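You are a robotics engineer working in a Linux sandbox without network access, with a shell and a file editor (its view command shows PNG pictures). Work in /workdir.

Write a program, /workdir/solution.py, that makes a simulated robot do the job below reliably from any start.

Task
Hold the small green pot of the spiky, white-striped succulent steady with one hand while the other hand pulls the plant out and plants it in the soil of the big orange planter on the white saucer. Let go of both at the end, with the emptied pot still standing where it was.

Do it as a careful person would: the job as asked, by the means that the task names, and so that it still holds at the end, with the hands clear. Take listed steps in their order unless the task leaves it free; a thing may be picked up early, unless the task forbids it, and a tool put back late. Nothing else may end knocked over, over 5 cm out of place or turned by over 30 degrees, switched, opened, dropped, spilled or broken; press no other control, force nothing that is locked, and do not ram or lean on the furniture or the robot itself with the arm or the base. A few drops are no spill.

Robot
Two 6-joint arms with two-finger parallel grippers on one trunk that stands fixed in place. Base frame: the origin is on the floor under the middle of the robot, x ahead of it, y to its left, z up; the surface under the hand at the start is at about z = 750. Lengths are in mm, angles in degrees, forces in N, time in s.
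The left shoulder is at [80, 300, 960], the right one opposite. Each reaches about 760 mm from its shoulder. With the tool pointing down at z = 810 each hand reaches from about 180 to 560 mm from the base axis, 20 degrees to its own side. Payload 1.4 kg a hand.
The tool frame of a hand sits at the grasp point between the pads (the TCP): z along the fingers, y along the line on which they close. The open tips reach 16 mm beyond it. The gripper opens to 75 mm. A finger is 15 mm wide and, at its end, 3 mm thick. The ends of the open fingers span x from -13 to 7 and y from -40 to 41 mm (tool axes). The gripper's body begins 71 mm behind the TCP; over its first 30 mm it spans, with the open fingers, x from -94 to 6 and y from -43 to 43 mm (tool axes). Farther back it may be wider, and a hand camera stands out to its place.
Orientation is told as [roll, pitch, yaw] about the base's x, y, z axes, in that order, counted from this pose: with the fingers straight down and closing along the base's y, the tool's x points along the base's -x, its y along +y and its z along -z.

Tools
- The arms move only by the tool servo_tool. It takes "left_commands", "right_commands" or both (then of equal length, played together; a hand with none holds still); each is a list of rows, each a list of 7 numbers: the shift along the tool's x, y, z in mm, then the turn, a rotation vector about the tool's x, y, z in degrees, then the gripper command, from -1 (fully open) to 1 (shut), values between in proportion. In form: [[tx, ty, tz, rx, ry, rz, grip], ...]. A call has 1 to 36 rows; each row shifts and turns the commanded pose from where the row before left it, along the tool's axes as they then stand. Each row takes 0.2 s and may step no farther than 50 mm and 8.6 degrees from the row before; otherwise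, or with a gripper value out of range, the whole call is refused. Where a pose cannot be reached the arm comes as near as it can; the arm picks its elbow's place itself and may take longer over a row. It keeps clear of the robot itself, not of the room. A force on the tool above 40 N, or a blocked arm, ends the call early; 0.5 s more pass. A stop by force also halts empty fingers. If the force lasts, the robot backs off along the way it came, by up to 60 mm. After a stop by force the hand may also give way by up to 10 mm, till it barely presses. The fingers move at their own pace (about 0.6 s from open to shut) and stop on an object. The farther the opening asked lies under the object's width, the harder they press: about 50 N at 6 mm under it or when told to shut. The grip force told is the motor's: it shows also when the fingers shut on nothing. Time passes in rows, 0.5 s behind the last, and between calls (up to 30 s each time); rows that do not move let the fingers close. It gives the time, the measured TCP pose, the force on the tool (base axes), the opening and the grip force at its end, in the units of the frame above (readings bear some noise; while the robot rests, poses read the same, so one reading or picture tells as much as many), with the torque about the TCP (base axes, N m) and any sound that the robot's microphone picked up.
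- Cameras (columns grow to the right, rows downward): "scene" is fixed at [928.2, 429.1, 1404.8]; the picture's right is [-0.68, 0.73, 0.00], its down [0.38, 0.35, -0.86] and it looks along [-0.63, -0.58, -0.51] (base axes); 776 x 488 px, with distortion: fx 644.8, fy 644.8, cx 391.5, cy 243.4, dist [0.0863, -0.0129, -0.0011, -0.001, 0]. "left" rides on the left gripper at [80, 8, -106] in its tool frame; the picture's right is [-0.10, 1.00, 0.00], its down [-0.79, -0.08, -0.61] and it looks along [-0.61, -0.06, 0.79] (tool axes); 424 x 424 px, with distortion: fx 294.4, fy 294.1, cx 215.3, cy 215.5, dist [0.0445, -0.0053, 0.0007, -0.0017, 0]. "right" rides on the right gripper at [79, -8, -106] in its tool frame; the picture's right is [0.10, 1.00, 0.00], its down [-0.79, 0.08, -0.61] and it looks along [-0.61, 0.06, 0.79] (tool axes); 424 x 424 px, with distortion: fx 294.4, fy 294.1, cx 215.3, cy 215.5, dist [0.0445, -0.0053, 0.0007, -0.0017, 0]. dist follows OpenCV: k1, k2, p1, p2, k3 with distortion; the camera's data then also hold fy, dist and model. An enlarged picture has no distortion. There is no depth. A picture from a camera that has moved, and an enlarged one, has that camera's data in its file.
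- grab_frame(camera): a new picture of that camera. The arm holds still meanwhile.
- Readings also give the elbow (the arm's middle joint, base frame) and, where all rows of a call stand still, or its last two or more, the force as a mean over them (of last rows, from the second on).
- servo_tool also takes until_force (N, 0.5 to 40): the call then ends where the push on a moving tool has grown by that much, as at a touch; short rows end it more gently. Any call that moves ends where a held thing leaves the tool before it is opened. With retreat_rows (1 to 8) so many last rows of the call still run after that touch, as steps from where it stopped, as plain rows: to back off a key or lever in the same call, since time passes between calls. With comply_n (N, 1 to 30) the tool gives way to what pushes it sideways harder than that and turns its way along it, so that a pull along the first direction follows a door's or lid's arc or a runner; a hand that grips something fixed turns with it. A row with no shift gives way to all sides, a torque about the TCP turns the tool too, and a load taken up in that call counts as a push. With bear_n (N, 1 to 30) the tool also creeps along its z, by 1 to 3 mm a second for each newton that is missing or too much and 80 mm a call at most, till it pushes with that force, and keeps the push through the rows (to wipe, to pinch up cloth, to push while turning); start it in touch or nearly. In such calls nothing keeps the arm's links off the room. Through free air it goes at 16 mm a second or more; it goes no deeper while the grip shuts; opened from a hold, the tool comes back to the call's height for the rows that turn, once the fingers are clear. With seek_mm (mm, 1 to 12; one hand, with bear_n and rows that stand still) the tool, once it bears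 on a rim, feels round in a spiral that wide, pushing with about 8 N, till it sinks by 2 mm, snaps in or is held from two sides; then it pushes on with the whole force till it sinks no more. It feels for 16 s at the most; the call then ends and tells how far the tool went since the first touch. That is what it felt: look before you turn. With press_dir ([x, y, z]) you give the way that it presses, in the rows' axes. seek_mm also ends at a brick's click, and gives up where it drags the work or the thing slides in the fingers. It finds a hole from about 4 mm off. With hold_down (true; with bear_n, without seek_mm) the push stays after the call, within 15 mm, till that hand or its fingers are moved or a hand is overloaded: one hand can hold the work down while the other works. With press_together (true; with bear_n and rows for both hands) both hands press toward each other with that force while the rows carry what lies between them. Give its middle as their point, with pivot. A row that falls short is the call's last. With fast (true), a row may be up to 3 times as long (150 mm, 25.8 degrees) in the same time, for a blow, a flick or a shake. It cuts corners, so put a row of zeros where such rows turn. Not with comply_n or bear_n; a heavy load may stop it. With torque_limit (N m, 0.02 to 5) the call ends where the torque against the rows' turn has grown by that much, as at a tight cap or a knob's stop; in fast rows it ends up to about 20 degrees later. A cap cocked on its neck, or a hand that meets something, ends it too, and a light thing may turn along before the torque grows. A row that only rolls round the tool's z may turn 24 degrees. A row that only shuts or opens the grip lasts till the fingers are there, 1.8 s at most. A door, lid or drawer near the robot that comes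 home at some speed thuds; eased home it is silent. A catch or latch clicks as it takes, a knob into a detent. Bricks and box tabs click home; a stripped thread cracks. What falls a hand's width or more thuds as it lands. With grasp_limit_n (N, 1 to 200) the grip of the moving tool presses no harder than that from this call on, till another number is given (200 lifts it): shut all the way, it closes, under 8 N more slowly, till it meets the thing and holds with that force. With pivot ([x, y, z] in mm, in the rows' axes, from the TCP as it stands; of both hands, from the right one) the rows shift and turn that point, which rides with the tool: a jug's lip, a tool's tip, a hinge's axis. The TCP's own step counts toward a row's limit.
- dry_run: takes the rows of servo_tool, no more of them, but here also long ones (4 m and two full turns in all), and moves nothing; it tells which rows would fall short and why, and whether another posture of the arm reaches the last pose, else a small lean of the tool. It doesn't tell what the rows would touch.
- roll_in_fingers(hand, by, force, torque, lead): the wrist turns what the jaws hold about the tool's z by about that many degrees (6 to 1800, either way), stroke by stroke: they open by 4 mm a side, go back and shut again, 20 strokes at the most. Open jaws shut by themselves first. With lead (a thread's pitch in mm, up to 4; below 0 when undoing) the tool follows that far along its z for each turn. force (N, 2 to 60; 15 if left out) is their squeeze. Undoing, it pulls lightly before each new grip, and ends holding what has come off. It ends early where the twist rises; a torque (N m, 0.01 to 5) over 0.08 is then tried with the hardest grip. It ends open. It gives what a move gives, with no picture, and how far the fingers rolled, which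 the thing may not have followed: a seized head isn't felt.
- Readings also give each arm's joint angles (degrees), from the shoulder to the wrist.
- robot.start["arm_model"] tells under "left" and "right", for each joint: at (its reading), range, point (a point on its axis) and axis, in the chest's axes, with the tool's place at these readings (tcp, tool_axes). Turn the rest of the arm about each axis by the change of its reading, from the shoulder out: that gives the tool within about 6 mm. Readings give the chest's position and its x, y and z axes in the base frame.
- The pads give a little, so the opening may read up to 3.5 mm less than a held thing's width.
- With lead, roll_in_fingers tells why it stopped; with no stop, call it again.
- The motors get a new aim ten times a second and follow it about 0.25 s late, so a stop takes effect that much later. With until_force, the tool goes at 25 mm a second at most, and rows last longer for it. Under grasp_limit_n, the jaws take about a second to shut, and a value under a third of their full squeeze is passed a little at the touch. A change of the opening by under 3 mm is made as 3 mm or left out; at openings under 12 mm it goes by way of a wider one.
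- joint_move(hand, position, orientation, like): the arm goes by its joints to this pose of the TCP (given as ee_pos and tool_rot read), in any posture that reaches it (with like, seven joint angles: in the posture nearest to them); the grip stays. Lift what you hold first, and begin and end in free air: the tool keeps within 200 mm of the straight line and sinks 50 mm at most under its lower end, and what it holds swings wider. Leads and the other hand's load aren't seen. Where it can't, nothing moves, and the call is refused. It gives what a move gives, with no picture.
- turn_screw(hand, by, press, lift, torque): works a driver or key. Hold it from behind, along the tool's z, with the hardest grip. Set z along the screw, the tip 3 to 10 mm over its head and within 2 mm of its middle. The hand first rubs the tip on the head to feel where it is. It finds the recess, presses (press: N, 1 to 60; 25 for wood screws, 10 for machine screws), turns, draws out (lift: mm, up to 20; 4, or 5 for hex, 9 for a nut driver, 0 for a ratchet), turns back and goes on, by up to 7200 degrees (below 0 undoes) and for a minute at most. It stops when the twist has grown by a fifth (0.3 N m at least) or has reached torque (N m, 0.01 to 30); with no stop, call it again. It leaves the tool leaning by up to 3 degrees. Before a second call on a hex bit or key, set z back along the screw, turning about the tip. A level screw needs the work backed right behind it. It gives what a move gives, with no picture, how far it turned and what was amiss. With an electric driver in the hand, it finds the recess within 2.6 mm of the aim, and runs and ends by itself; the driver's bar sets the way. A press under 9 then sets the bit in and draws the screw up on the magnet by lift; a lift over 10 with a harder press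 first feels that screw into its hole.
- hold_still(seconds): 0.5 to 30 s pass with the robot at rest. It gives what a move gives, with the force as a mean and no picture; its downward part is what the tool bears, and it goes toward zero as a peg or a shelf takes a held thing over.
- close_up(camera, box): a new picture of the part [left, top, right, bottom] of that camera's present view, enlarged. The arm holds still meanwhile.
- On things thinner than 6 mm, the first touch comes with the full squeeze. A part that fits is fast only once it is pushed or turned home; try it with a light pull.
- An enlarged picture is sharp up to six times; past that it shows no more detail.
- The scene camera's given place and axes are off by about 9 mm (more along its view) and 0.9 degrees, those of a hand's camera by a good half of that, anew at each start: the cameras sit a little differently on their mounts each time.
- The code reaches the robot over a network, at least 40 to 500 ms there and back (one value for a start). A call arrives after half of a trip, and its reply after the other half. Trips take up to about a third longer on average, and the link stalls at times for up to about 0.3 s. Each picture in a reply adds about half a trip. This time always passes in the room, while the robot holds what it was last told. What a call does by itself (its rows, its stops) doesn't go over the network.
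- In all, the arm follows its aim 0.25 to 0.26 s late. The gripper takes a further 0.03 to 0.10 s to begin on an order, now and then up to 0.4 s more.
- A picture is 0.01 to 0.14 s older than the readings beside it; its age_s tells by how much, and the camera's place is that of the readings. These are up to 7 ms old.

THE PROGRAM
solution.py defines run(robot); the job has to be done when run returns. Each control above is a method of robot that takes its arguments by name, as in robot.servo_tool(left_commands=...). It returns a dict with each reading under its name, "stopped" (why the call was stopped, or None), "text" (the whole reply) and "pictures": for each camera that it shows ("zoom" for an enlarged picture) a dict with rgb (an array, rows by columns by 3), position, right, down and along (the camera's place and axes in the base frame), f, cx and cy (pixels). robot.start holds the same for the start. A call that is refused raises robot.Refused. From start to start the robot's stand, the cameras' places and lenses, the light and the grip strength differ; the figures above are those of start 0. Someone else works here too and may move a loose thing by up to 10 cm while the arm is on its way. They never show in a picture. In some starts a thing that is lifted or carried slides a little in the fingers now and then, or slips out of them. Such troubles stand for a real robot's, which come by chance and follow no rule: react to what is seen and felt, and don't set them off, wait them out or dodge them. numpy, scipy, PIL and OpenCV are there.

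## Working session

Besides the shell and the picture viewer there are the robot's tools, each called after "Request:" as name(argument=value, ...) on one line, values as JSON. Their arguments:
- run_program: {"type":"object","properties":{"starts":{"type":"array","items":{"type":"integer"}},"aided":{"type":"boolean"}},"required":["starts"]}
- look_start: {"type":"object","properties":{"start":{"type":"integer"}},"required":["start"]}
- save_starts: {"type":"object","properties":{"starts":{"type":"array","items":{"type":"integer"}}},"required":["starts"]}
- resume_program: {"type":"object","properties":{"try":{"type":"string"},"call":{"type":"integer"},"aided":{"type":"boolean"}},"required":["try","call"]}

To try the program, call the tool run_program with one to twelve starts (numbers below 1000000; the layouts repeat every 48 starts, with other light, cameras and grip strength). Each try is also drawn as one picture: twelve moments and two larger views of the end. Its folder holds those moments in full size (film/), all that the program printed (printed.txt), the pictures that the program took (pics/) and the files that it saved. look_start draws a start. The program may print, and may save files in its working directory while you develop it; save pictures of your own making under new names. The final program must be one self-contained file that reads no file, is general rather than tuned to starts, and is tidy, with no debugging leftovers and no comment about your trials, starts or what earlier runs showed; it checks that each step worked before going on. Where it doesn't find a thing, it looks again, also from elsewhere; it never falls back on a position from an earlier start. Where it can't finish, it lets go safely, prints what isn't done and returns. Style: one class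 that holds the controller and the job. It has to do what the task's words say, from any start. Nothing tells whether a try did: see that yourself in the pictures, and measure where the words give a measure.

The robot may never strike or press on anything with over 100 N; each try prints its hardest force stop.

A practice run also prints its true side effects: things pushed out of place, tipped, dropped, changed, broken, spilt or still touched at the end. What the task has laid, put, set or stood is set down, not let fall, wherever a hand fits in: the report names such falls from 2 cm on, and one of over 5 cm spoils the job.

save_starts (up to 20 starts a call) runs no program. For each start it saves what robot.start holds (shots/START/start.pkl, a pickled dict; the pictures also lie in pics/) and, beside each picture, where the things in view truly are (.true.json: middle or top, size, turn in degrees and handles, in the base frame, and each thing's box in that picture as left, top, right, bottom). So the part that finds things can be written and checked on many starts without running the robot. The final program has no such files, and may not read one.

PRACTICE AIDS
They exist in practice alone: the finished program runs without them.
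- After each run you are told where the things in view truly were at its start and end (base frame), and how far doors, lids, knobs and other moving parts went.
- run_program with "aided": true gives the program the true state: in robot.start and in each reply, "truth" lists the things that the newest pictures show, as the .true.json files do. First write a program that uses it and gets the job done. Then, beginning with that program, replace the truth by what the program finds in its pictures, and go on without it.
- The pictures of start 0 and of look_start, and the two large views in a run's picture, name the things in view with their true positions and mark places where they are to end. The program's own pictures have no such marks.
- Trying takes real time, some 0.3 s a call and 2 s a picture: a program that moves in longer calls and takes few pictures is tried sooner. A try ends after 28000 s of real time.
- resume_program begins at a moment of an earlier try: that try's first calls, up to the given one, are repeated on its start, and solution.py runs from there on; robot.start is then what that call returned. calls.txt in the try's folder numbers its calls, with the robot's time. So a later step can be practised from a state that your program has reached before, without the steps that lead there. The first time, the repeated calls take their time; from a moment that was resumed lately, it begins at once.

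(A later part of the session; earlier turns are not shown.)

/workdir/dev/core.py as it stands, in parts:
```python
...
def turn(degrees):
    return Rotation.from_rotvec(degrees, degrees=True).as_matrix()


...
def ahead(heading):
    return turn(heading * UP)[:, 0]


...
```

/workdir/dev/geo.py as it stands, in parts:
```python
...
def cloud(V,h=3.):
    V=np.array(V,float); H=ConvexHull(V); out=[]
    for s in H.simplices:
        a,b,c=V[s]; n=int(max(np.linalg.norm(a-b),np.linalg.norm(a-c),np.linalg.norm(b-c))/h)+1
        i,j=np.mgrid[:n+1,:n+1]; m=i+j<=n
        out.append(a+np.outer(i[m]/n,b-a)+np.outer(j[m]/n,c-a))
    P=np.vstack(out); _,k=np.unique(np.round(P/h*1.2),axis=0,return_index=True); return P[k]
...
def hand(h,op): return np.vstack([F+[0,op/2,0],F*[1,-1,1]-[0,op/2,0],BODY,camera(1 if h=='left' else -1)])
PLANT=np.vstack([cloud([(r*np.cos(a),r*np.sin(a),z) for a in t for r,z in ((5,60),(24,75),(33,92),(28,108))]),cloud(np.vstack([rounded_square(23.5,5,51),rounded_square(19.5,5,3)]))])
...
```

```bash
cd /workdir; ls; ls dev runs | head -80; cat dev/core.py
```

```text
dev
pics
runs
shots
solution.py
start0
dev:
__pycache__
a.png
cam.py
core.py
dbg.py
exp1.py
exp2.py
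geo.py
kin.py
lib.py
m0.png
mont.py
potfit.py
sheet.py
t1.py
t2.py
t3.py
t4.py
t5.py
t6.py
t7.py
tab.py
tmp

runs:
002_start1
005_start0
006_start0
006_start7
007_start0
007_start1
007_start2
007_start3
007_start4
007_start5
007_start7
007_start9
008_start5
009_start39
010_start11
import cv2
import numpy as np
from scipy.ndimage import map_coordinates
from scipy.optimize import least_squares
from scipy.signal import find_peaks
from scipy.spatial import ConvexHull
from scipy.spatial.transform import Rotation

UP = np.array([0.0, 0.0, 1.0])
FINGERS_DOWN = np.diag([-1.0, 1.0, -1.0])
HANDS = ("left", "right")
TABLE_Z = 750.0
POT_TOP, POT_FOOT, POT_HEIGHT, POT_CORNER = 25.3, 20.5, 58.0, 6.5


class Trouble(Exception):
    pass


def turn(degrees):
    return Rotation.from_rotvec(degrees, degrees=True).as_matrix()


def turn_of(matrix):
    return Rotation.from_matrix(matrix).as_rotvec(degrees=True)


def unit(v):
    return v / np.linalg.norm(v)


def ahead(heading):
    return turn(heading * UP)[:, 0]


def aim(heading, pitch):
    return turn(heading * UP) @ turn([0, pitch - 90, 0]) @ FINGERS_DOWN


def lean_of(axis):
    pivot = np.cross(UP, axis)
    sine = np.linalg.norm(pivot)
    return turn(pivot / max(sine, 1e-9) * np.degrees(np.arctan2(sine, axis[2])))


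def yaw_of(axes):
    return turn_of(lean_of(axes[:, 2]).T @ axes)[2]


def rounded_square(half, radius, z, n=5):
    angle = np.radians(90 * np.arange(4)[:, None] + np.linspace(0, 90, n)).ravel()
    corner = np.repeat([[1, 1], [-1, 1], [-1, -1], [1, -1]], n, axis=0) * (half - radius)
    return np.c_[corner + radius * np.c_[np.cos(angle), np.sin(angle)], np.full(4 * n, z)]


def sample(image, uv):
    if image.ndim == 3:
        return np.stack([sample(image[..., c], uv) for c in range(image.shape[2])], -1)
    return map_coordinates(image, [uv[..., 1], uv[..., 0]], order=1, cval=np.nan)


class View:
    def __init__(self, picture, shift=0.0):
        self.rgb = picture["rgb"]
        self.eye = np.array(picture["position"], float) + shift
        self.axes = Rotation.from_matrix(np.array([picture[k] for k in ("right", "down", "along")]).T).as_matrix()
        self.f = picture["f"]
        self.lens = np.array([[self.f, 0, picture["cx"]], [0, picture.get("fy", self.f), picture["cy"]], [0, 0, 1]])
        self.dist = np.array(picture.get("dist", np.zeros(5)), float)
        self.size = np.array(self.rgb.shape[1::-1])
        self.smooth = cv2.GaussianBlur(self.rgb.astype(np.float32), (0, 0), 0.8)

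    def project(self, points):
        q = (np.asarray(points, float) - self.eye) @ self.axes
        x, y = q[..., 0] / q[..., 2], q[..., 1] / q[..., 2]
        k1, k2, p1, p2, k3 = self.dist
        r2 = np.minimum(x * x + y * y, 4.0)
        gain = 1 + r2 * (k1 + r2 * (k2 + r2 * k3))
        bent = np.stack([x * gain + 2 * p1 * x * y + p2 * (r2 + 2 * x * x),
                         y * gain + 2 * p2 * x * y + p1 * (r2 + 2 * y * y)], -1)
        return bent * self.lens.diagonal()[:2] + self.lens[:2, 2]

    def ray(self, uv):
        x, y = cv2.undistortPoints(np.array(uv, float).reshape(1, 1, 2), self.lens, self.dist).ravel()
        return unit(self.axes @ [x, y, 1])

    def scale(self, point):
        return self.f / max((point - self.eye) @ self.axes[:, 2], 1.0)

    def box(self, point, half):
        k = min(half * self.scale(point), self.size.min() / 2)
        middle = np.clip(self.project(point), k, self.size - k)
        return [int(v) for v in (*(middle - k), *(middle + k))]

    def green(self):
        r, g, b = np.moveaxis(self.smooth, 2, 0)
        return np.clip((g - np.maximum(r, 0.9 * b)) / (g + r + 12), -0.03, 0.12) / 0.15


class Taper:
    """An upright tapered vessel, found in a picture by its outline."""

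    def __init__(self, top, foot, colour):
        self.corners = np.vstack([top, foot])
        self.height = top[0, 2]
        self.grain = self.height / 40
        self.colour = colour

    def outline(self, view, foot, axes):
        corners, n = self.corners, len(self.corners) // 2
        uv = view.project(foot + corners @ axes.T)
        hull = ConvexHull(uv).vertices
        edges = {frozenset(e): (*e, uv.mean(0)) for e in zip(hull, np.roll(hull, -1))}
        eye = axes.T @ (view.eye - foot)
        for i in range(n):
            j = (i + 1) % n
            if unit(np.cross(corners[j] - corners[i], corners[i] - corners[i + n])) @ unit(eye - corners[i]) > 0.25:
                edges.setdefault(frozenset((i, j)), (i, j, uv[i + n]))
        points, normals = [], []
        for a, b, inside in edges.values():
            normal = unit((uv[b] - uv[a])[::-1] * [1, -1])
            count = max(1, round(np.linalg.norm(corners[b] - corners[a]) / self.grain))
            points.append(corners[a] + np.outer((np.arange(count) + 0.5) / count, corners[b] - corners[a]))
            normals.append(np.tile(normal * np.sign(normal @ (uv[a] - inside)), (count, 1)))
        return np.vstack(points), np.vstack(normals)

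    def search(self, view, foot, axes, reach, yaws=(0,), depths=(-30, -15, 0, 15, 30)):
        colour = self.colour(view)
        half = axes[:, 2] * self.height / 2
        sight = foot + half - view.eye
        rows, columns = np.mgrid[:colour.shape[0], :colour.shape[1]]
        best = (-np.inf, foot, axes)
        for yaw in yaws:
            turned = axes @ turn(yaw * UP)
            for depth in depths:
                middle = view.eye + sight + unit(sight) * depth
                k, centre = view.scale(middle), view.project(middle)
                points, normals = self.outline(view, middle - half, turned)
                uv = view.project(middle - half + points @ turned.T) - centre
                r = int(np.abs(uv).max() + 3 * self.grain * k) + 2
                stencil = np.zeros((2 * r + 1, 2 * r + 1), np.float32)
                for out in (-2.1, -1.4, -0.7, 0.7, 1.4, 2.1):
                    at = np.round(uv + out * self.grain * k * normals + r).astype(int)
                    np.add.at(stencil, (at[:, 1], at[:, 0]), -np.sign(out) / (3 * len(uv)))
                score = cv2.filter2D(colour, -1, stencil, borderType=cv2.BORDER_REPLICATE)
                score[np.hypot(columns - centre[0], rows - centre[1]) > reach * k] = -1
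                row, column = np.unravel_index(score.argmax(), score.shape)
                if score[row, column] > best[0]:
                    found = view.eye + view.ray([column, row]) * (np.linalg.norm(sight) + depth)
                    best = (score[row, column], found - half, turned)
        return best

    def fit(self, view, foot, axes, usual, give, spans=(3.5, 3, 2, 1.5, 1, 1)):
        colour = self.colour(view)
        for span in spans:
            points, normals = self.outline(view, foot, axes)
            uv = view.project(foot + points @ axes.T)
            k = view.scale(foot) * self.grain
            wide = max(3, round(1.5 * k))
            steps = np.arange(-int(2 * span * k) - wide - 1, int(2 * span * k) + wide + 2) / 2
            track = uv[:, None] + steps[:, None] * normals[:, None]
            tint, rgb = sample(colour, track), np.nan_to_num(sample(view.smooth, track))
            total = np.cumsum(np.pad(np.nan_to_num(tint), ((0, 0), (1, 0))), 1)
            i = np.arange(wide, len(steps) - wide)
            drop = (total[:, i] - total[:, i - wide] - total[:, i + wide + 1] + total[:, i + 1]) / wide
            sharp = np.linalg.norm(rgb[:, i + 2] - rgb[:, i - 2], axis=2)
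            j = (drop * np.sqrt(sharp) * (1 - 0.3 * (steps[i] / (span * k)) ** 2)).argmax(1)
            strength = drop[np.arange(len(j)), j]
            good = np.isfinite(tint).all(1) & (strength > 0.15) & (j > 0) & (j < len(i) - 1)
            if good.sum() < 20:
                return 0.0, foot, axes
            edge = uv + steps[i][j][:, None] * normals

            def moved(x):
                turned = turn(x[3:]) @ axes
                return foot + x[:3] + (axes - turned)[:, 2] * self.height / 2, turned

            def misses(at, turned):
                return ((view.project(at + points @ turned.T) - edge) * normals).sum(1) / k

            def cost(x):
                at, turned = moved(x)
                e = misses(at, turned)[good] / (0.25 * span)
                return np.r_[np.sign(e) * np.sqrt(np.log1p(e * e) * strength[good]), turn_of(turned @ usual.T) / give]

            foot, axes = moved(least_squares(cost, np.zeros(6), method="lm", max_nfev=100).x)
        inl = good & (np.abs(misses(foot, axes)) < max(0.45, 0.8 / k))
        self.debug = (view.project(foot + points @ axes.T), inl)
        return np.mean(inl), foot, axes


POT = Taper(rounded_square(POT_TOP, POT_CORNER, POT_HEIGHT),
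            rounded_square(POT_FOOT, POT_CORNER * POT_FOOT / POT_TOP, 0), View.green)


class Arm:
    def __init__(self, start, hand):
        model, chest = start["arm_model"][hand], np.array(start["chest position"])
        self.used = [i for i, axis in enumerate(model["axis"]) if np.any(axis)]
        self.rest = np.array(model["at"])[self.used]
        self.limits = np.array(model["range"])[self.used]
        self.points = np.array(model["point"])[self.used] + chest
        self.pivots = np.array(model["axis"])[self.used]
        self.tcp = np.array(model["tcp"]) + chest
        self.tool = np.array(model["tool_axes"]).T

    def forward(self, angles):
        at, axes = self.tcp, self.tool
        for point, matrix in zip(self.points[::-1], turn(self.pivots * (angles - self.rest)[:, None])[::-1]):
            at, axes = point + matrix @ (at - point), matrix @ axes
        return at, axes

    def reaches(self, at, axes, elbow=35):
        def miss(angles):
            p, r = self.forward(angles)
            return np.r_[p - at, 3 * turn_of(r @ axes.T)]
        low, high = self.limits[:, 0] + 4, self.limits[:, 1] - 4
        low[2] = elbow
        return np.linalg.norm(least_squares(miss, self.rest, bounds=(low, high), max_nfev=40).fun) < 1

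    def bearing(self, point):
        return np.degrees(np.arctan2(*(point - self.points[0])[1::-1]))


class Base:
    def __init__(self, robot):
        self.robot = robot
        self.now = dict(robot.start)
        self.command = {h: self.pose(h) for h in HANDS}
        self.grip = {h: -1.0 for h in HANDS}
        self.mount = {h: np.zeros(3) for h in HANDS}
        self.lean = {h: np.eye(3) for h in HANDS}
        self.arm = {h: Arm(robot.start, h) for h in HANDS} if 'arm_model' in robot.start else None
        self.frame = {}

    def log(self, *a):
        pass

    def note(self, *a):
        pass

    def pose(self, hand):
        tilt = Rotation.from_euler("xyz", self.now[hand + "_tool_rot"], degrees=True).as_matrix()
        return np.array(self.now[hand + "_ee_pos"]), tilt @ FINGERS_DOWN

    def width(self, hand):
        return self.now[hand + "_gripper_width"]

    def force(self, hand):
        return np.array(self.now[hand + "_force"])

    def play(self, hand, rows, **options):
        for i in range(0, len(rows), 36):
            self.now.update(self.robot.servo_tool(**{hand + "_commands": rows[i:i + 36]}, **options))
            if self.now["stopped"]:
                self.log('stopped', self.now["stopped"])
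                self.command[hand] = self.pose(hand)
                return False
        return True

    def follow(self, hand, poses, step=25.0, **options):
        at, axes = self.command[hand]
        rows = []
        for goal, goal_axes in poses:
            swing = turn_of(axes.T @ goal_axes)
            count = int(max(np.linalg.norm(goal - at) / step, np.linalg.norm(swing) / 6)) + 1
            for _ in range(count):
                rows.append([*map(float, axes.T @ (goal - at) / count), *map(float, swing / count), self.grip[hand]])
                axes = axes @ turn(swing / count)
            at = goal
        self.command[hand] = (at, axes)
        return self.play(hand, rows, **options)

    def move(self, hand, at, axes, step=25.0, **options):
        return self.follow(hand, [(at, axes)], step, **options)

    def shift(self, hand, by, step=25.0, **options):
        at, axes = self.command[hand]
        return self.move(hand, at + by, axes, step, **options)

    def settle(self, hand, at, axes, within=1.0, step=10.0):
        for _ in range(6):
            p, r = self.pose(hand)
            swing = turn_of(axes @ r.T)
            if np.linalg.norm(at - p) < within and np.linalg.norm(swing) < 1:
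                break
            self.move(hand, self.command[hand][0] + 0.8 * (at - p), turn(0.8 * swing) @ self.command[hand][1], step)
        self.log('settle', hand, _, self.pose(hand)[0] - at, self.force(hand))

    def jaws(self, hand, opening, **options):
        self.grip[hand] = float(1 - opening / 37.5)
        self.play(hand, [[0, 0, 0, 0, 0, 0, self.grip[hand]]], **options)
        return self.width(hand)

    def look(self, camera, box=None):
        if box is None:
            picture = self.robot.grab_frame(camera=camera)["pictures"][camera]
        else:
            picture = self.robot.close_up(camera=camera, box=box)["pictures"]["zoom"]
        view = View(picture, self.pose(camera)[1] @ self.mount[camera] if camera in HANDS else 0.0)
        self.note(camera, view)
        return view

    def find_fingers(self, hand):
        views, tips = [], []
        at, axes = self.pose(hand)
        for opening in (26, 75):
            half = self.jaws(hand, opening) / 2 + 1.0
            views.append(self.look(hand, [85, 70, 345, 330]))
            tips += [[6, -half, 16], [6, half, 16]]
        tips = at + np.array(sorted(tips, key=lambda t: t[1])) @ axes.T
        change = np.log(views[0].smooth + 10) - np.log(views[1].smooth + 10)
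        change -= np.median(change, axis=(0, 1))
        change = np.linalg.norm(change, axis=2) + 2 * np.abs(change[..., 0] - change[..., 2])
        mask = cv2.morphologyEx(np.uint8(change > 0.2), cv2.MORPH_OPEN, np.ones((3, 3)))
        _, labels, stats, _ = cv2.connectedComponentsWithStats(mask)
        mask = (labels > 0) & (stats[labels, cv2.CC_STAT_AREA] > 1500)
        skyline = np.where(mask.any(0), mask.argmax(0), len(mask))
        peaks = find_peaks(-skyline, prominence=25, distance=40)[0]
        if len(peaks) != 4:
            return False
        seen = []
        for u in peaks:
            near = np.arange(max(u - 12, 0), min(u + 13, len(skyline)))
            seen.append([np.average(near, weights=np.maximum(skyline[u] + 4 - skyline[near], 0)), skyline[u]])
        fit = least_squares(lambda t: (views[1].project(tips - axes @ t) - seen).ravel(), np.zeros(3))
        self.log('fingers', hand, fit.x, fit.fun)
        self.mount[hand] = fit.x
        return True
```

```bash
cd /workdir; cat dev/dbg.py dev/exp1.py dev/exp2.py dev/geo.py dev/kin.py dev/sheet.py
```

```text
import pickle, numpy as np, cv2, re
import core
from core import *
np.set_printoptions(precision=1,suppress=True,linewidth=200)
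class Debug:
    n=0
    def log(s,*a):
        with open('log.txt','a') as f: print(f"[{s.now.get('time',0):.0f}]",*[f'{x:.2f}' if isinstance(x,(float,np.floating)) else x for x in a],file=f)
    def note(s,camera,view):
        pickle.dump(dict(camera=camera,rgb=view.rgb,eye=view.eye,axes=view.axes,lens=view.lens,dist=view.dist,now={k:v for k,v in s.now.items() if k not in('pictures','text','arm_model')},lean=dict(s.lean)),open(f'v{s.n:02d}_{camera}.pkl','wb')); s.n+=1
    def mark(s,view,shape):
        im=view.rgb[:,:,::-1].copy()
        for u,i in zip(*shape.debug): cv2.circle(im,tuple(np.round(u).astype(int)),1,(0,255,255) if i else (0,0,255),-1)
        cv2.imwrite(f'm{s.n-1:02d}.png',im)
    def true(s,*names):
        T={t['name']:t for t in s.now.get('truth') or []}
        for n in names:
            t=T.get(n)
            if t: s.log('   TRUE',n[-10:],t['centre'],'yaw',t['yaw'],'tilt',t['tilt'],t['foot_top_z'])
        return T
    def peek(s,P,half=120):
        if 'scene' not in s.frame: s.frame['scene']=s.look('scene')
        r=s.robot.close_up(camera='scene',box=s.frame['scene'].box(np.array(P,float),half)); s.now['truth']=r.get('truth')
def loadview(f):
    d=pickle.load(open(f,'rb')); K=d['lens']
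    v=View(dict(rgb=d['rgb'],position=d['eye'],right=d['axes'][:,0],down=d['axes'][:,1],along=d['axes'][:,2],f=K[0,0],fy=K[1,1],cx=K[0,2],cy=K[1,2],dist=d['dist'])); v.now=d['now']; v.lean=d['lean']; return v
POTN,PLN,PTN,JN,SN='zebra haworthia nursery pot','zebra haworthia','terracotta-coloured planter','jade crassula','white saucer'
from dbg import *
class X(Debug,Base):
    def see_pot(s,hand,foot,yaw,reach=45,give=(3,3,10)):
        tcp=s.pose(hand)[0]; L=s.lean[hand]
        app=tcp+L@(foot-tcp); axes=L@turn(yaw*UP)
        full=s.look(hand); v=s.look(hand,full.box(app+40*UP,55+reach*.6))
        _,f,a=POT.search(v,app,axes,reach,depths=np.linspace(-reach,reach,5)*.7)
        sc,f,a=POT.fit(v,f,a,axes,np.array(give)); s.mark(v,POT)
        L=s.lean[hand]=lean_of(a[:,2]); foot=tcp+L.T@(f-tcp)
        s.log('pot',hand,sc,foot,'lean',turn_of(L),'yaw',yaw_of(a),'tcp-foot',tcp-foot)
        return foot,yaw_of(a)
    def hold(s,foot,LP=32,LZ=42,LB=12):
        hl=-88 if foot[0]<580 else -78; yaw=0
        for back,reach in ((110,45),(50,15),(20,8),(0,0)):
            R=aim(hl,LP); g=foot+LZ*UP-LB*ahead(hl)-R[:,2]*back
            s.move('left',g,s.lean['left']@R); s.settle('left',g,s.lean['left']@R,3 if back>30 else 1)
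            if reach: foot,yaw=s.see_pot('left',foot,yaw,reach)
        s.log('left width',s.jaws('left',0,grasp_limit_n=15),s.now['left_grip_force'],s.force('left'))
    def approach(s,foot,RP=27,RZ=72,RB=0):
        h=s.arm['right'].bearing(foot); yaw=0
        s.follow('right',[(np.array([400,-300,1020.]),aim(0,65)),(foot+180*UP-ahead(h)*170,aim(h,40))])
        for back,up,reach in ((110,15,45),(55,8,15),(25,3,8),(0,0,0)):
            R=aim(h,RP); g=foot+(RZ+up)*UP-(RB+back)*ahead(h)
            s.move('right',g,s.lean['right']@R); s.settle('right',g,s.lean['right']@R,3 if back>30 else 1)
            if reach: foot,yaw=s.see_pot('right',foot,yaw,reach)
        return foot,h
def run(robot):
    s=X(robot); T=s.true(POTN); foot=np.array(T[POTN]['centre']); foot[2]=750
    for h in HANDS: s.log(s.find_fingers(h))
    s.hold(foot); s.peek(foot+50*UP); s.true(POTN,PLN)
    f,h=s.approach(foot); s.peek(foot+50*UP); s.look('right'); s.look('left'); s.true(POTN,PLN)
    s.log('right width',s.jaws('right',0,grasp_limit_n=10),s.now['right_grip_force'],s.force('right'))
    s.peek(foot+50*UP); s.look('right'); s.look('left'); s.true(POTN,PLN)
    for i in range(8):
        s.shift('right',10*UP,5); s.log('pull',s.pose('right')[0]-f,s.force('right'),s.width('right'),'L',s.pose('left')[0],s.force('left'),s.width('left')); s.true(POTN,PLN)
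    s.peek(foot+80*UP,150); s.look('right'); s.look('left')
from exp1 import *
def run(robot):
    s=X(robot); T=s.true(POTN); foot=np.array(T[POTN]['centre']); foot[2]=750
    s.find_fingers('right')
    h=s.arm['right'].bearing(foot); yaw=0; R=aim(h,24)
    s.follow('right',[(np.array([400,-300,1020.]),aim(0,65)),(foot+180*UP-ahead(h)*170,aim(h,40))])
    for back,up,reach in ((110,90,45),(45,80,15)):
        g=foot+up*UP-back*ahead(h)
        s.move('right',g,s.lean['right']@R); s.settle('right',g,s.lean['right']@R,3)
        foot,yaw=s.see_pot('right',foot,yaw,reach)
    for b,z in ((30,90),(20,76),(20,90),(10,75),(10,82),(10,92),(10,102),(10,112),(0,112),(0,102),(0,92),(0,82),(0,75),(-10,82)):
        g=foot+z*UP-b*ahead(h)
        s.move('right',g,s.lean['right']@R); s.settle('right',g,s.lean['right']@R,1.5)
        s.jaws('right',0,grasp_limit_n=8); s.now.update(robot.hold_still(seconds=1.5))
        s.log('PROBE',b,z,s.pose('right')[0]-foot,s.width('right'),s.now['right_grip_force']); 
        s.peek(foot+70*UP,70); s.true(PLN)
        s.jaws('right',70,grasp_limit_n=200)
        if (b,z) in ((10,112),(10,75)): foot,yaw=s.see_pot('right',foot,yaw,8)
from dbg import *
from scipy.spatial import cKDTree
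def cloud(V,h=3.):
    V=np.array(V,float); H=ConvexHull(V); out=[]
    for s in H.simplices:
        a,b,c=V[s]; n=int(max(np.linalg.norm(a-b),np.linalg.norm(a-c),np.linalg.norm(b-c))/h)+1
        i,j=np.mgrid[:n+1,:n+1]; m=i+j<=n
        out.append(a+np.outer(i[m]/n,b-a)+np.outer(j[m]/n,c-a))
    P=np.vstack(out); _,k=np.unique(np.round(P/h*1.2),axis=0,return_index=True); return P[k]
def box(x,y,z): return [(a,b,c) for a in x for b in y for c in z]
def finger():
    prof=[(7,16,3),(-5,16,3),(7,-12,7),(-30,-12,7),(7,-56,24),(-50,-35,16),(-60,-56,24),(7,-72,24),(-60,-72,24)]
    a=cloud([(x,y,z) for x,z,t in prof for y in (0,t)])
    b=cloud([(x,y,z) for x,z in ((-50,-36),(-70,-50),(-94,-56),(-94,-72),(-50,-72)) for y in (0,24)])
    c=cloud(box((-94,7),(-45,0),(-66,-74)))
    return np.vstack([a,b,c])
F=finger()
t=np.linspace(0,2*np.pi,16,endpoint=False)
BODY=np.vstack([cloud(box((-94,7),(-44,44),(-72,-92))),cloud(box((-94,-70),(-16,16),(-90,-113))),cloud([(-44+30*np.cos(a),30*np.sin(a),z) for a in t for z in (-90,-195)],4)])
def camera(sg): return np.vstack([cloud(box((-14,80),(sg*8-4,sg*8+4),(-117,-125))),cloud([(87+a,sg*8+y,-120+b) for a,b in((15,0),(-15,0),(0,15),(0,-15)) for y in (-11,11)])])
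def hand(h,op): return np.vstack([F+[0,op/2,0],F*[1,-1,1]-[0,op/2,0],BODY,camera(1 if h=='left' else -1)])
PLANT=np.vstack([cloud([(r*np.cos(a),r*np.sin(a),z) for a in t for r,z in ((5,60),(24,75),(33,92),(28,108))]),cloud(np.vstack([rounded_square(23.5,5,51),rounded_square(19.5,5,3)]))])
if __name__=='__main__':
    Lh=hand('left',49)
    def test(hl,pl,flip,lz,lb,hr,pr=25,rz=76,rb=-8,op=75):
        R=aim(hl,pl)@turn([0,0,180*flip]); L=Lh@R.T+lz*UP-lb*ahead(hl); T=cKDTree(L)
        Rr=aim(hr,pr); g=rz*UP-rb*ahead(hr)
        d1=min(T.query(hand('right',op)@Rr.T+g-b*ahead(hr))[0].min() for b in (0,15,30))
        d2=min(T.query(hand('right',55)@Rr.T+g+u*UP)[0].min() for u in (0,20,40,60,80))
        d3=min(T.query(PLANT[PLANT[:,2]+u>60]+u*UP)[0].min() for u in (0,20,40,60,80))
        return f'open {d1:.0f} lift {d2:.0f} plant {d3:.0f} table {L[:,2].min():.0f}'
    for hr in (39,55,70):
      for a in [(-90,32,0,42,12),(-90,28,0,44,25),(-90,32,0,36,28),(-100,32,0,36,28),(-90,38,1,42,12),(-90,38,1,42,22),(-90,45,1,34,15),(-80,38,1,42,15)]:
        print(hr,a,test(*a,hr))
import numpy as np, pickle
from scipy.spatial.transform import Rotation as Rot
from scipy.optimize import least_squares
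R0=np.diag([-1.,1,-1])
def rpy2R(r): return Rot.from_euler('xyz',r,degrees=True).as_matrix()@R0
def R2rpy(R): return Rot.from_matrix(R@R0.T).as_euler('xyz',degrees=True)
def aim(head,pitch,roll=0):
    "tool pointing along heading, pitch below horizontal"
    return Rot.from_euler('z',head,degrees=True).as_matrix()@Rot.from_euler('y',pitch-90,degrees=True).as_matrix()@R0@Rot.from_euler('z',roll,degrees=True).as_matrix()
class Arm:
    def __init__(s,start,h):
        m=start['arm_model'][h]; s.m=m
        s.idx=[i for i in range(7) if np.linalg.norm(m['axis'][i])>.5]
        c=np.array(start['chest position'])
        s.at=np.array(m['at'])[s.idx]; s.rng=np.array(m['range'])[s.idx]
        s.pt=np.array(m['point'])[s.idx]+c; s.ax=np.array(m['axis'])[s.idx]; s.ax/=np.linalg.norm(s.ax,axis=1)[:,None]
        s.tcp=np.array(m['tcp'])+c; s.R=np.array(m['tool_axes']).T
    def fk(s,q,pts=False):
        R=np.eye(3); t=np.zeros(3); P=[]
        for i in range(6):
            P.append(R@s.pt[i]+t)
            Ri=Rot.from_rotvec(s.ax[i]*np.radians(q[i]-s.at[i])).as_matrix()
            t=R@(s.pt[i]-Ri@s.pt[i])+t; R=R@Ri
        if pts: return R@s.tcp+t,R@s.R,np.array(P)
        return R@s.tcp+t,R@s.R
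    def ik(s,p,R,q0=None):
        def f(q):
            a,B=s.fk(q); return np.r_[a-p,np.degrees(Rot.from_matrix(B@R.T).as_rotvec())*3]
        r=least_squares(f,s.at if q0 is None else q0,bounds=(s.rng[:,0],s.rng[:,1]),max_nfev=60)
        return r.x,np.linalg.norm(r.fun)
import sys,glob,cv2,numpy as np,os
d=sys.argv[1]; pat=sys.argv[2] if len(sys.argv)>2 else '*'
cols=int(sys.argv[3]) if len(sys.argv)>3 else 4
fs=[f for f in sorted(glob.glob(f'{d}/pics/{pat}.png')) if not os.path.basename(f).startswith('000')]
if len(sys.argv)>4: fs=fs[int(sys.argv[4]):int(sys.argv[5])]
W=1600//cols; H=min(W,500)
out=[]
for f in fs:
    im=cv2.imread(f); k=min(W/im.shape[1],H/im.shape[0]); im=cv2.resize(im,None,fx=k,fy=k,interpolation=cv2.INTER_AREA)
    im=cv2.copyMakeBorder(im,0,max(0,H-im.shape[0]),0,max(0,W-im.shape[1]),0)[:H,:W].copy()
    cv2.putText(im,os.path.basename(f)[:-4],(4,16),0,.5,(0,255,255),1); out.append(im)
while len(out)%cols: out.append(np.zeros_like(out[0]))
cv2.imwrite('/workdir/dev/a.png',np.vstack([np.hstack(out[i:i+cols]) for i in range(0,len(out),cols)]))
```

View /workdir/start0/pics/000_scene.png

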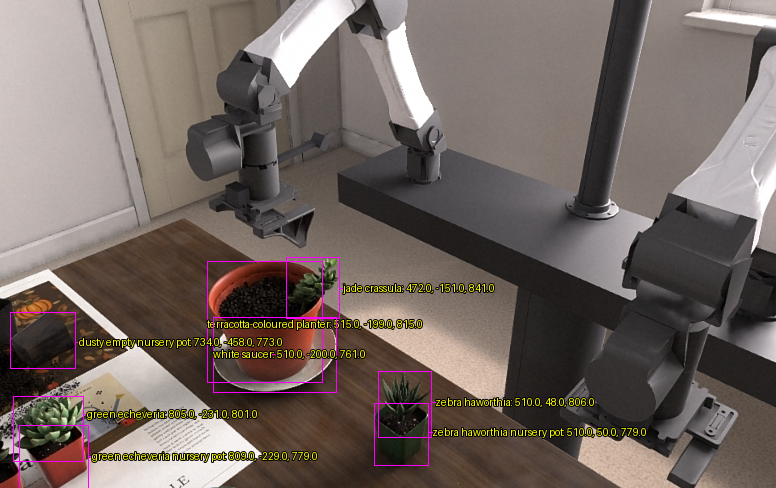

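```bash
cd /workdir; ls runs/010_start11 runs/010_start11/pics | head -60; cat runs/010_start11/log.txt | head -70; python dev/sheet.py runs/010_start11 '*zoom*' 5
```

```text
runs/010_start11:
calls.txt
film
film.png
log.txt
m03.png
m05.png
m08.png
m10.png
pics
printed.txt
solution.py
v00_right.pkl
v01_right.pkl
v02_right.pkl
v03_right.pkl
v04_right.pkl
v05_right.pkl
v06_scene.pkl
v07_right.pkl
v08_right.pkl
v09_right.pkl
v10_right.pkl

runs/010_start11/pics:
000_left.json
000_left.png
000_right.json
000_right.png
000_scene.json
000_scene.png
002_zoom.json
002_zoom.png
004_zoom.json
004_zoom.png
009_right.json
009_right.png
010_zoom.json
010_zoom.png
014_right.json
014_right.png
015_zoom.json
015_zoom.png
021_scene.json
021_scene.png
022_zoom.json
022_zoom.png
035_zoom.json
035_zoom.png
044_zoom.json
044_zoom.png
051_zoom.json
051_zoom.png
053_right.json
053_right.png
054_zoom.json
054_zoom.png
061_zoom.json
061_zoom.png
073_zoom.json
[0]    TRUE ursery pot [560.0, 100.0, 779.0] yaw -90.00 tilt 0 [750.0, 808.0]
[3] fingers right [ 5.6 -1.6 -3.8] [-0.4 -0.3  1.2  0.2 -1.2  0.4  0.5 -0.3]
[10] settle right 1 [-0.6 -0.6 -1.2] [-1.4 -1.1  1.2]
[10] pot right 0.92 [560.2 108.5 760. ] lean [3.4 0.9 0. ] yaw -1.08 tcp-foot [-86.7 -77.8  78.8]
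[14] settle right 1 [1.  0.7 1.4] [-2.9 -2.6  0.9]
[14] pot right 0.95 [559.8 107.6 761.1] lean [3.5 0.7 0. ] yaw -0.65 tcp-foot [-33.8 -26.5  80.3]
[17] settle right 1 [ 0.6 -0.4  0.3] [-3.7 -3.9  0.9]
[23] PROBE 30 90 [-23.2 -18.7  88.9] 32.20 7.90
[23]    TRUE  haworthia [561.0, 104.0, 806.0] yaw -108.00 tilt 0 [753.0, 859.0]
[32] settle right 5 [-0.4 -0.2 -2. ] [0.2 1.  0.8]
[38] PROBE 20 76 [-16.1 -12.6  73.8] 31.50 6.30
[38]    TRUE  haworthia [566.0, 106.0, 806.0] yaw -113.00 tilt 0 [753.0, 859.0]
[42] settle right 2 [-0.7  0.4 -0.3] [ 1.9  1.1 -2. ]
[48] PROBE 20 90 [-14.9 -11.5  92.3] 33.70 9.40
[48]    TRUE  haworthia [569.0, 109.0, 806.0] yaw -116.00 tilt 0 [753.0, 860.0]
[52] settle right 1 [ 0.5 -0.   1.1] [-7.1 -6.2  3.5]
[58] PROBE 10 75 [-7.7 -5.9 75.6] 33.10 6.50
[58]    TRUE  haworthia [571.0, 110.0, 806.0] yaw -117.00 tilt 1 [753.0, 860.0]
[59] pot right 0.97 [572.1 118.3 761.4] lean [3.9 0.8 0. ] yaw -27.39 tcp-foot [-19.7 -16.9  75.3]
[62] settle right 1 [-0.1  0.9  0.3] [-4.5 -2.5  2.4]
[67] PROBE 10 82 [-7.7 -5.6 81.9] 52.90 7.40
[67]    TRUE  haworthia [576.0, 106.0, 806.0] yaw -117.00 tilt 0 [753.0, 860.0]
[75] settle right 5 [-0.2 -0.3  1. ] [ 2.9  2.8 -2.3]
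[80] PROBE 10 92 [-8.  -6.8 93.2] 51.40 6.50
[80]    TRUE  haworthia [581.0, 108.0, 806.0] yaw -115.00 tilt 0 [753.0, 860.0]
[84] settle right 2 [ 0.   0.2 -0.3] [ 1.9  2.1 -1.5]
[90] PROBE 10 102 [ -7.4  -6.1 103. ] 48.60 6.70
[90]    TRUE  haworthia [585.0, 112.0, 806.0] yaw -120.00 tilt 0 [753.0, 860.0]
[96] settle right 4 [-0.7 -0.   0.2] [ 0.2 -0.6 -1.3]
[103] PROBE 10 112 [ -6.8  -4.9 116.7] 0.00 0.10
[103]    TRUE  haworthia [577.0, 124.0, 806.0] yaw -131.00 tilt 0 [753.0, 859.0]
[105] pot right 0.19 [546.8 106.2 768.7] lean [1.2 1.5 0. ] yaw -30.63 tcp-foot [ 18.3   6.9 108.9]
[110] settle right 3 [-0.2  0.4  0.4] [ 0.  -1.1 -0.7]
[117] PROBE 0 112 [ -0.3   0.4 113.3] 0.00 44.70
[117]    TRUE  haworthia [560.0, 131.0, 806.0] yaw -115.00 tilt 0 [753.0, 859.0]
[121] settle right 1 [-0.3  0.9 -0. ] [-4.2 -3.   2.6]
[127] PROBE 0 102 [ -0.3   0.3 100.3] 32.40 11.70
[127]    TRUE  haworthia [568.0, 122.0, 806.0] yaw -99.00 tilt 0 [753.0, 860.0]
[132] settle right 3 [ 0.3 -0.   0.2] [0.1 0.  2.2]
[139] PROBE 0 92 [-0.9 -0.1 89.6] 32.90 6.40
[139]    TRUE  haworthia [568.0, 122.0, 806.0] yaw -103.00 tilt 0 [753.0, 859.0]
[142] settle right 1 [-0.2 -0.3 -0.2] [-1.3 -0.4  1.7]
[148] PROBE 0 82 [ 0.   0.6 81.5] 32.40 7.70
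[148]    TRUE  haworthia [570.0, 123.0, 806.0] yaw -104.00 tilt 0 [753.0, 860.0]
[156] settle right 5 [-1.2 -0.2 -1.8] [-7.4 -5.6  2.6]
[162] PROBE 0 75 [-0.3 -0.5 74.1] 31.50 7.80
[162]    TRUE  haworthia [570.0, 123.0, 806.0] yaw -105.00 tilt 0 [753.0, 860.0]
[166] settle right 1 [-0.4  0.4  0.6] [-6.4 -4.3  2. ]
[172] PROBE -10 82 [ 7.3  6.  81.3] 32.90 6.90
[172]    TRUE  haworthia [578.0, 126.0, 806.0] yaw -115.00 tilt 1 [753.0, 860.0]
```

View /workdir/dev/a.png

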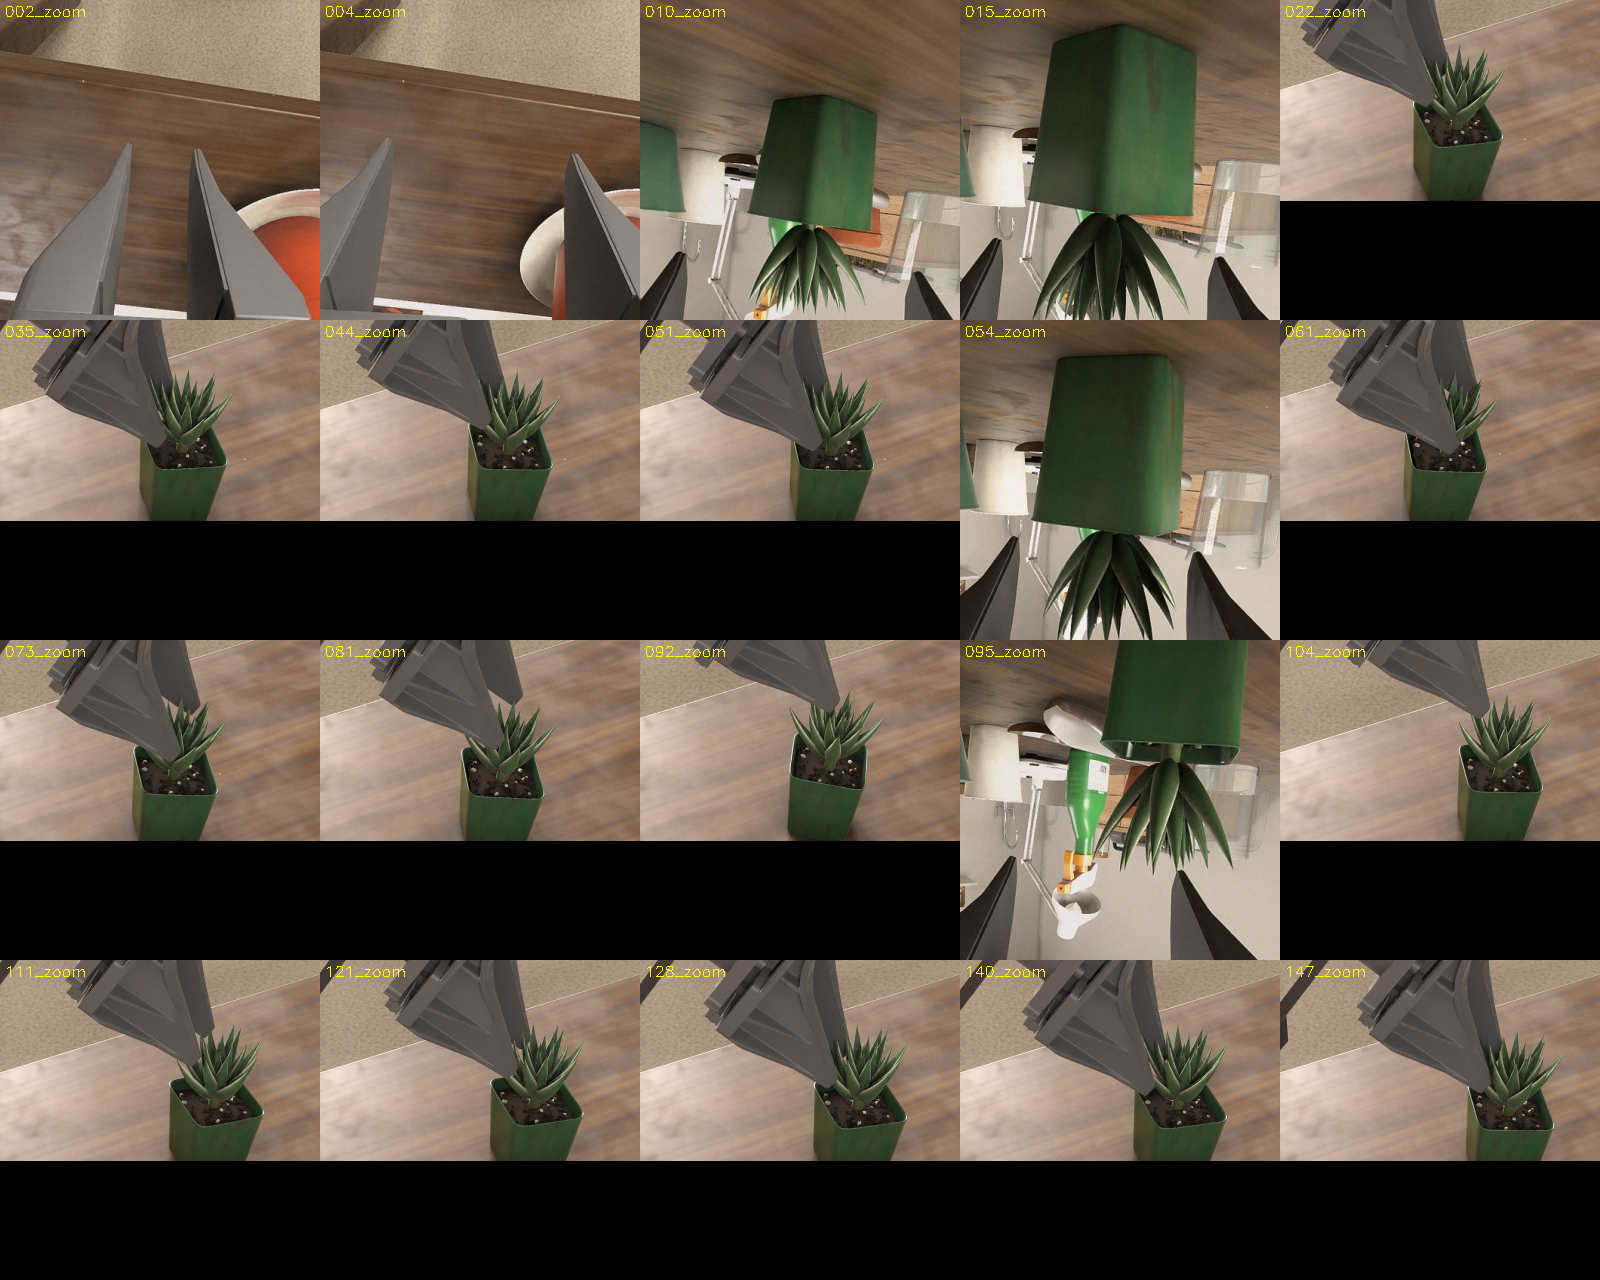

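```bash
cd /workdir/dev; nproc; cat > g2.py <<'E'
from geo import *
import itertools
Lh=hand('left',47)
H={o:hand('right',o) for o in (75,68,55)}
POTC=cloud(POT.corners)
def test(hl,pl,flip,lz,lb,hr,pr=25,rz=76,rb=-5,op=75,rflip=0):
    R=aim(hl,pl)@turn([0,0,180*flip]); L=Lh@R.T+lz*UP-lb*ahead(hl); T=cKDTree(L)
    Rr=aim(hr,pr)@turn([0,0,180*rflip]); g=rz*UP-rb*ahead(hr)
    q=lambda P:T.query(P,distance_upper_bound=40)[0].min()
    d1=min(q(H[op]@Rr.T+g-b*ahead(hr)) for b in (0,15,30))
    d2=min(q(H[55]@Rr.T+g+u*UP) for u in (0,20,40,60))
    d3=min(q(PLANT[PLANT[:,2]+u>60]+u*UP) for u in (0,20,40,60))
    return np.array([d1,d2,d3,L[:,2].min()])
if __name__=='__main__':
  for hr in (35,45,60):
    for pl,lz,lb in [(40,44,18),(42,40,18),(42,44,20),(45,36,18),(45,36,22),(45,40,22),(48,32,20),(50,30,20)]:
        print(hr,pl,lz,lb,*[test(hl,pl,1,lz,lb,hr,25,rz,rb) for hl,rz,rb in ((-90,76,-5),(-82,76,-5),(-90,82,0),(-82,82,0))])
E
python g2.py
```

```text
2
35 40 44 18 [0.7 7.2 5.9 8. ] [0.1 5.9 6.2 8. ] [ 4.4 10.7  5.9  8. ] [3.5 8.2 6.2 8. ]
35 42 40 18 [1.9 4.  8.1 7.6] [2.  1.4 8.3 7.6] [6.2 6.3 8.1 7.6] [5.4 3.3 8.3 7.6]
35 42 44 20 [ 0.5  6.7  6.7 11.6] [ 0.9  3.2  6.9 11.6] [ 4.4  9.2  6.7 11.6] [ 4.   5.6  6.9 11.6]
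35 45 36 18 [3.1 0.9 4.8 9.1] [2.9 0.3 4.9 9.1] [7.1 1.1 4.8 9.1] [6.6 0.4 4.9 9.1]
35 45 36 22 [5.1 0.5 7.8 9.1] [4.6 0.2 8.  9.1] [8.8 3.1 7.8 9.1] [9.1 0.5 8.  9.1]
35 45 40 22 [ 3.1  1.8  9.8 13.1] [ 2.9  0.3  9.7 13.1] [ 7.   4.1  9.8 13.1] [ 6.6  1.1  9.7 13.1]
35 48 32 20 [ 4.8  0.3  0.4 10.7] [ 3.4  0.2  0.3 10.7] [ 8.2  0.7  0.4 10.7] [ 7.9  0.3  0.3 10.7]
35 50 30 20 [ 4.6  0.3  0.5 12.5] [ 3.5  0.5  0.4 12.5] [ 7.9  0.3  0.5 12.5] [ 7.7  0.4  0.4 12.5]
45 40 44 18 [1.1 6.5 5.9 8. ] [0.8 7.5 6.2 8. ] [2.9 9.6 5.9 8. ] [ 4.5 10.7  6.2  8. ]
45 42 40 18 [2.1 8.1 8.1 7.6] [1.7 4.9 8.3 7.6] [ 4.8 11.6  8.1  7.6] [5.6 7.2 8.3 7.6]
45 42 44 20 [ 1.2  7.1  6.7 11.6] [ 0.9  7.9  6.9 11.6] [ 3.1 10.   6.7 11.6] [ 4.8 10.3  6.9 11.6]
45 45 36 18 [2.9 2.8 4.8 9.1] [2.7 0.8 4.9 9.1] [6.  5.1 4.8 9.1] [6.2 1.9 4.9 9.1]
45 45 36 22 [3.9 6.  7.8 9.1] [4.7 1.3 8.  9.1] [8.4 8.1 7.8 9.1] [8.2 4.  8.  9.1]
45 45 40 22 [ 2.9  7.2  9.8 13.1] [ 2.7  3.   9.7 13.1] [ 6.   9.4  9.8 13.1] [ 6.2  4.9  9.7 13.1]
45 48 32 20 [ 3.9  0.8  0.4 10.7] [ 4.3  0.4  0.3 10.7] [ 7.9  1.2  0.4 10.7] [ 7.6  0.4  0.3 10.7]
45 50 30 20 [ 3.7  0.6  0.5 12.5] [ 4.1  0.3  0.4 12.5] [ 7.7  0.3  0.5 12.5] [ 7.5  0.3  0.4 12.5]
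60 40 44 18 [0.5 4.6 5.9 8. ] [0.4 6.7 6.2 8. ] [5.  9.5 5.9 8. ] [2.7 9.5 6.2 8. ]
60 42 40 18 [0.1 6.4 8.1 7.6] [1.2 7.1 8.3 7.6] [ 7.1 11.1  8.1  7.6] [ 4.7 11.4  8.3  7.6]
60 42 44 20 [ 1.   5.   6.7 11.6] [ 0.6  7.1  6.9 11.6] [ 5.4 10.   6.7 11.6] [ 3.  10.1  6.9 11.6]
60 45 36 18 [1.4 7.7 4.8 9.1] [1.6 6.7 4.9 9.1] [ 8.4 12.8  4.8  9.1] [5.9 8.9 4.9 9.1]
60 45 36 22 [ 3.9 10.1  7.8  9.1] [4.  9.7 8.  9.1] [11.1 15.2  7.8  9.1] [ 8.6 11.9  8.   9.1]
60 45 40 22 [ 1.4  7.9  9.8 13.1] [ 1.6  8.4  9.7 13.1] [ 8.4 12.9  9.8 13.1] [ 5.9 12.8  9.7 13.1]
60 48 32 20 [ 3.6  5.6  0.4 10.7] [ 3.6  1.7  0.3 10.7] [10.9  7.8  0.4 10.7] [ 8.2  3.8  0.3 10.7]
60 50 30 20 [ 3.9  1.6  0.5 12.5] [ 3.7  0.3  0.4 12.5] [10.9  3.2  0.5 12.5] [ 8.1  0.9  0.4 12.5]
```

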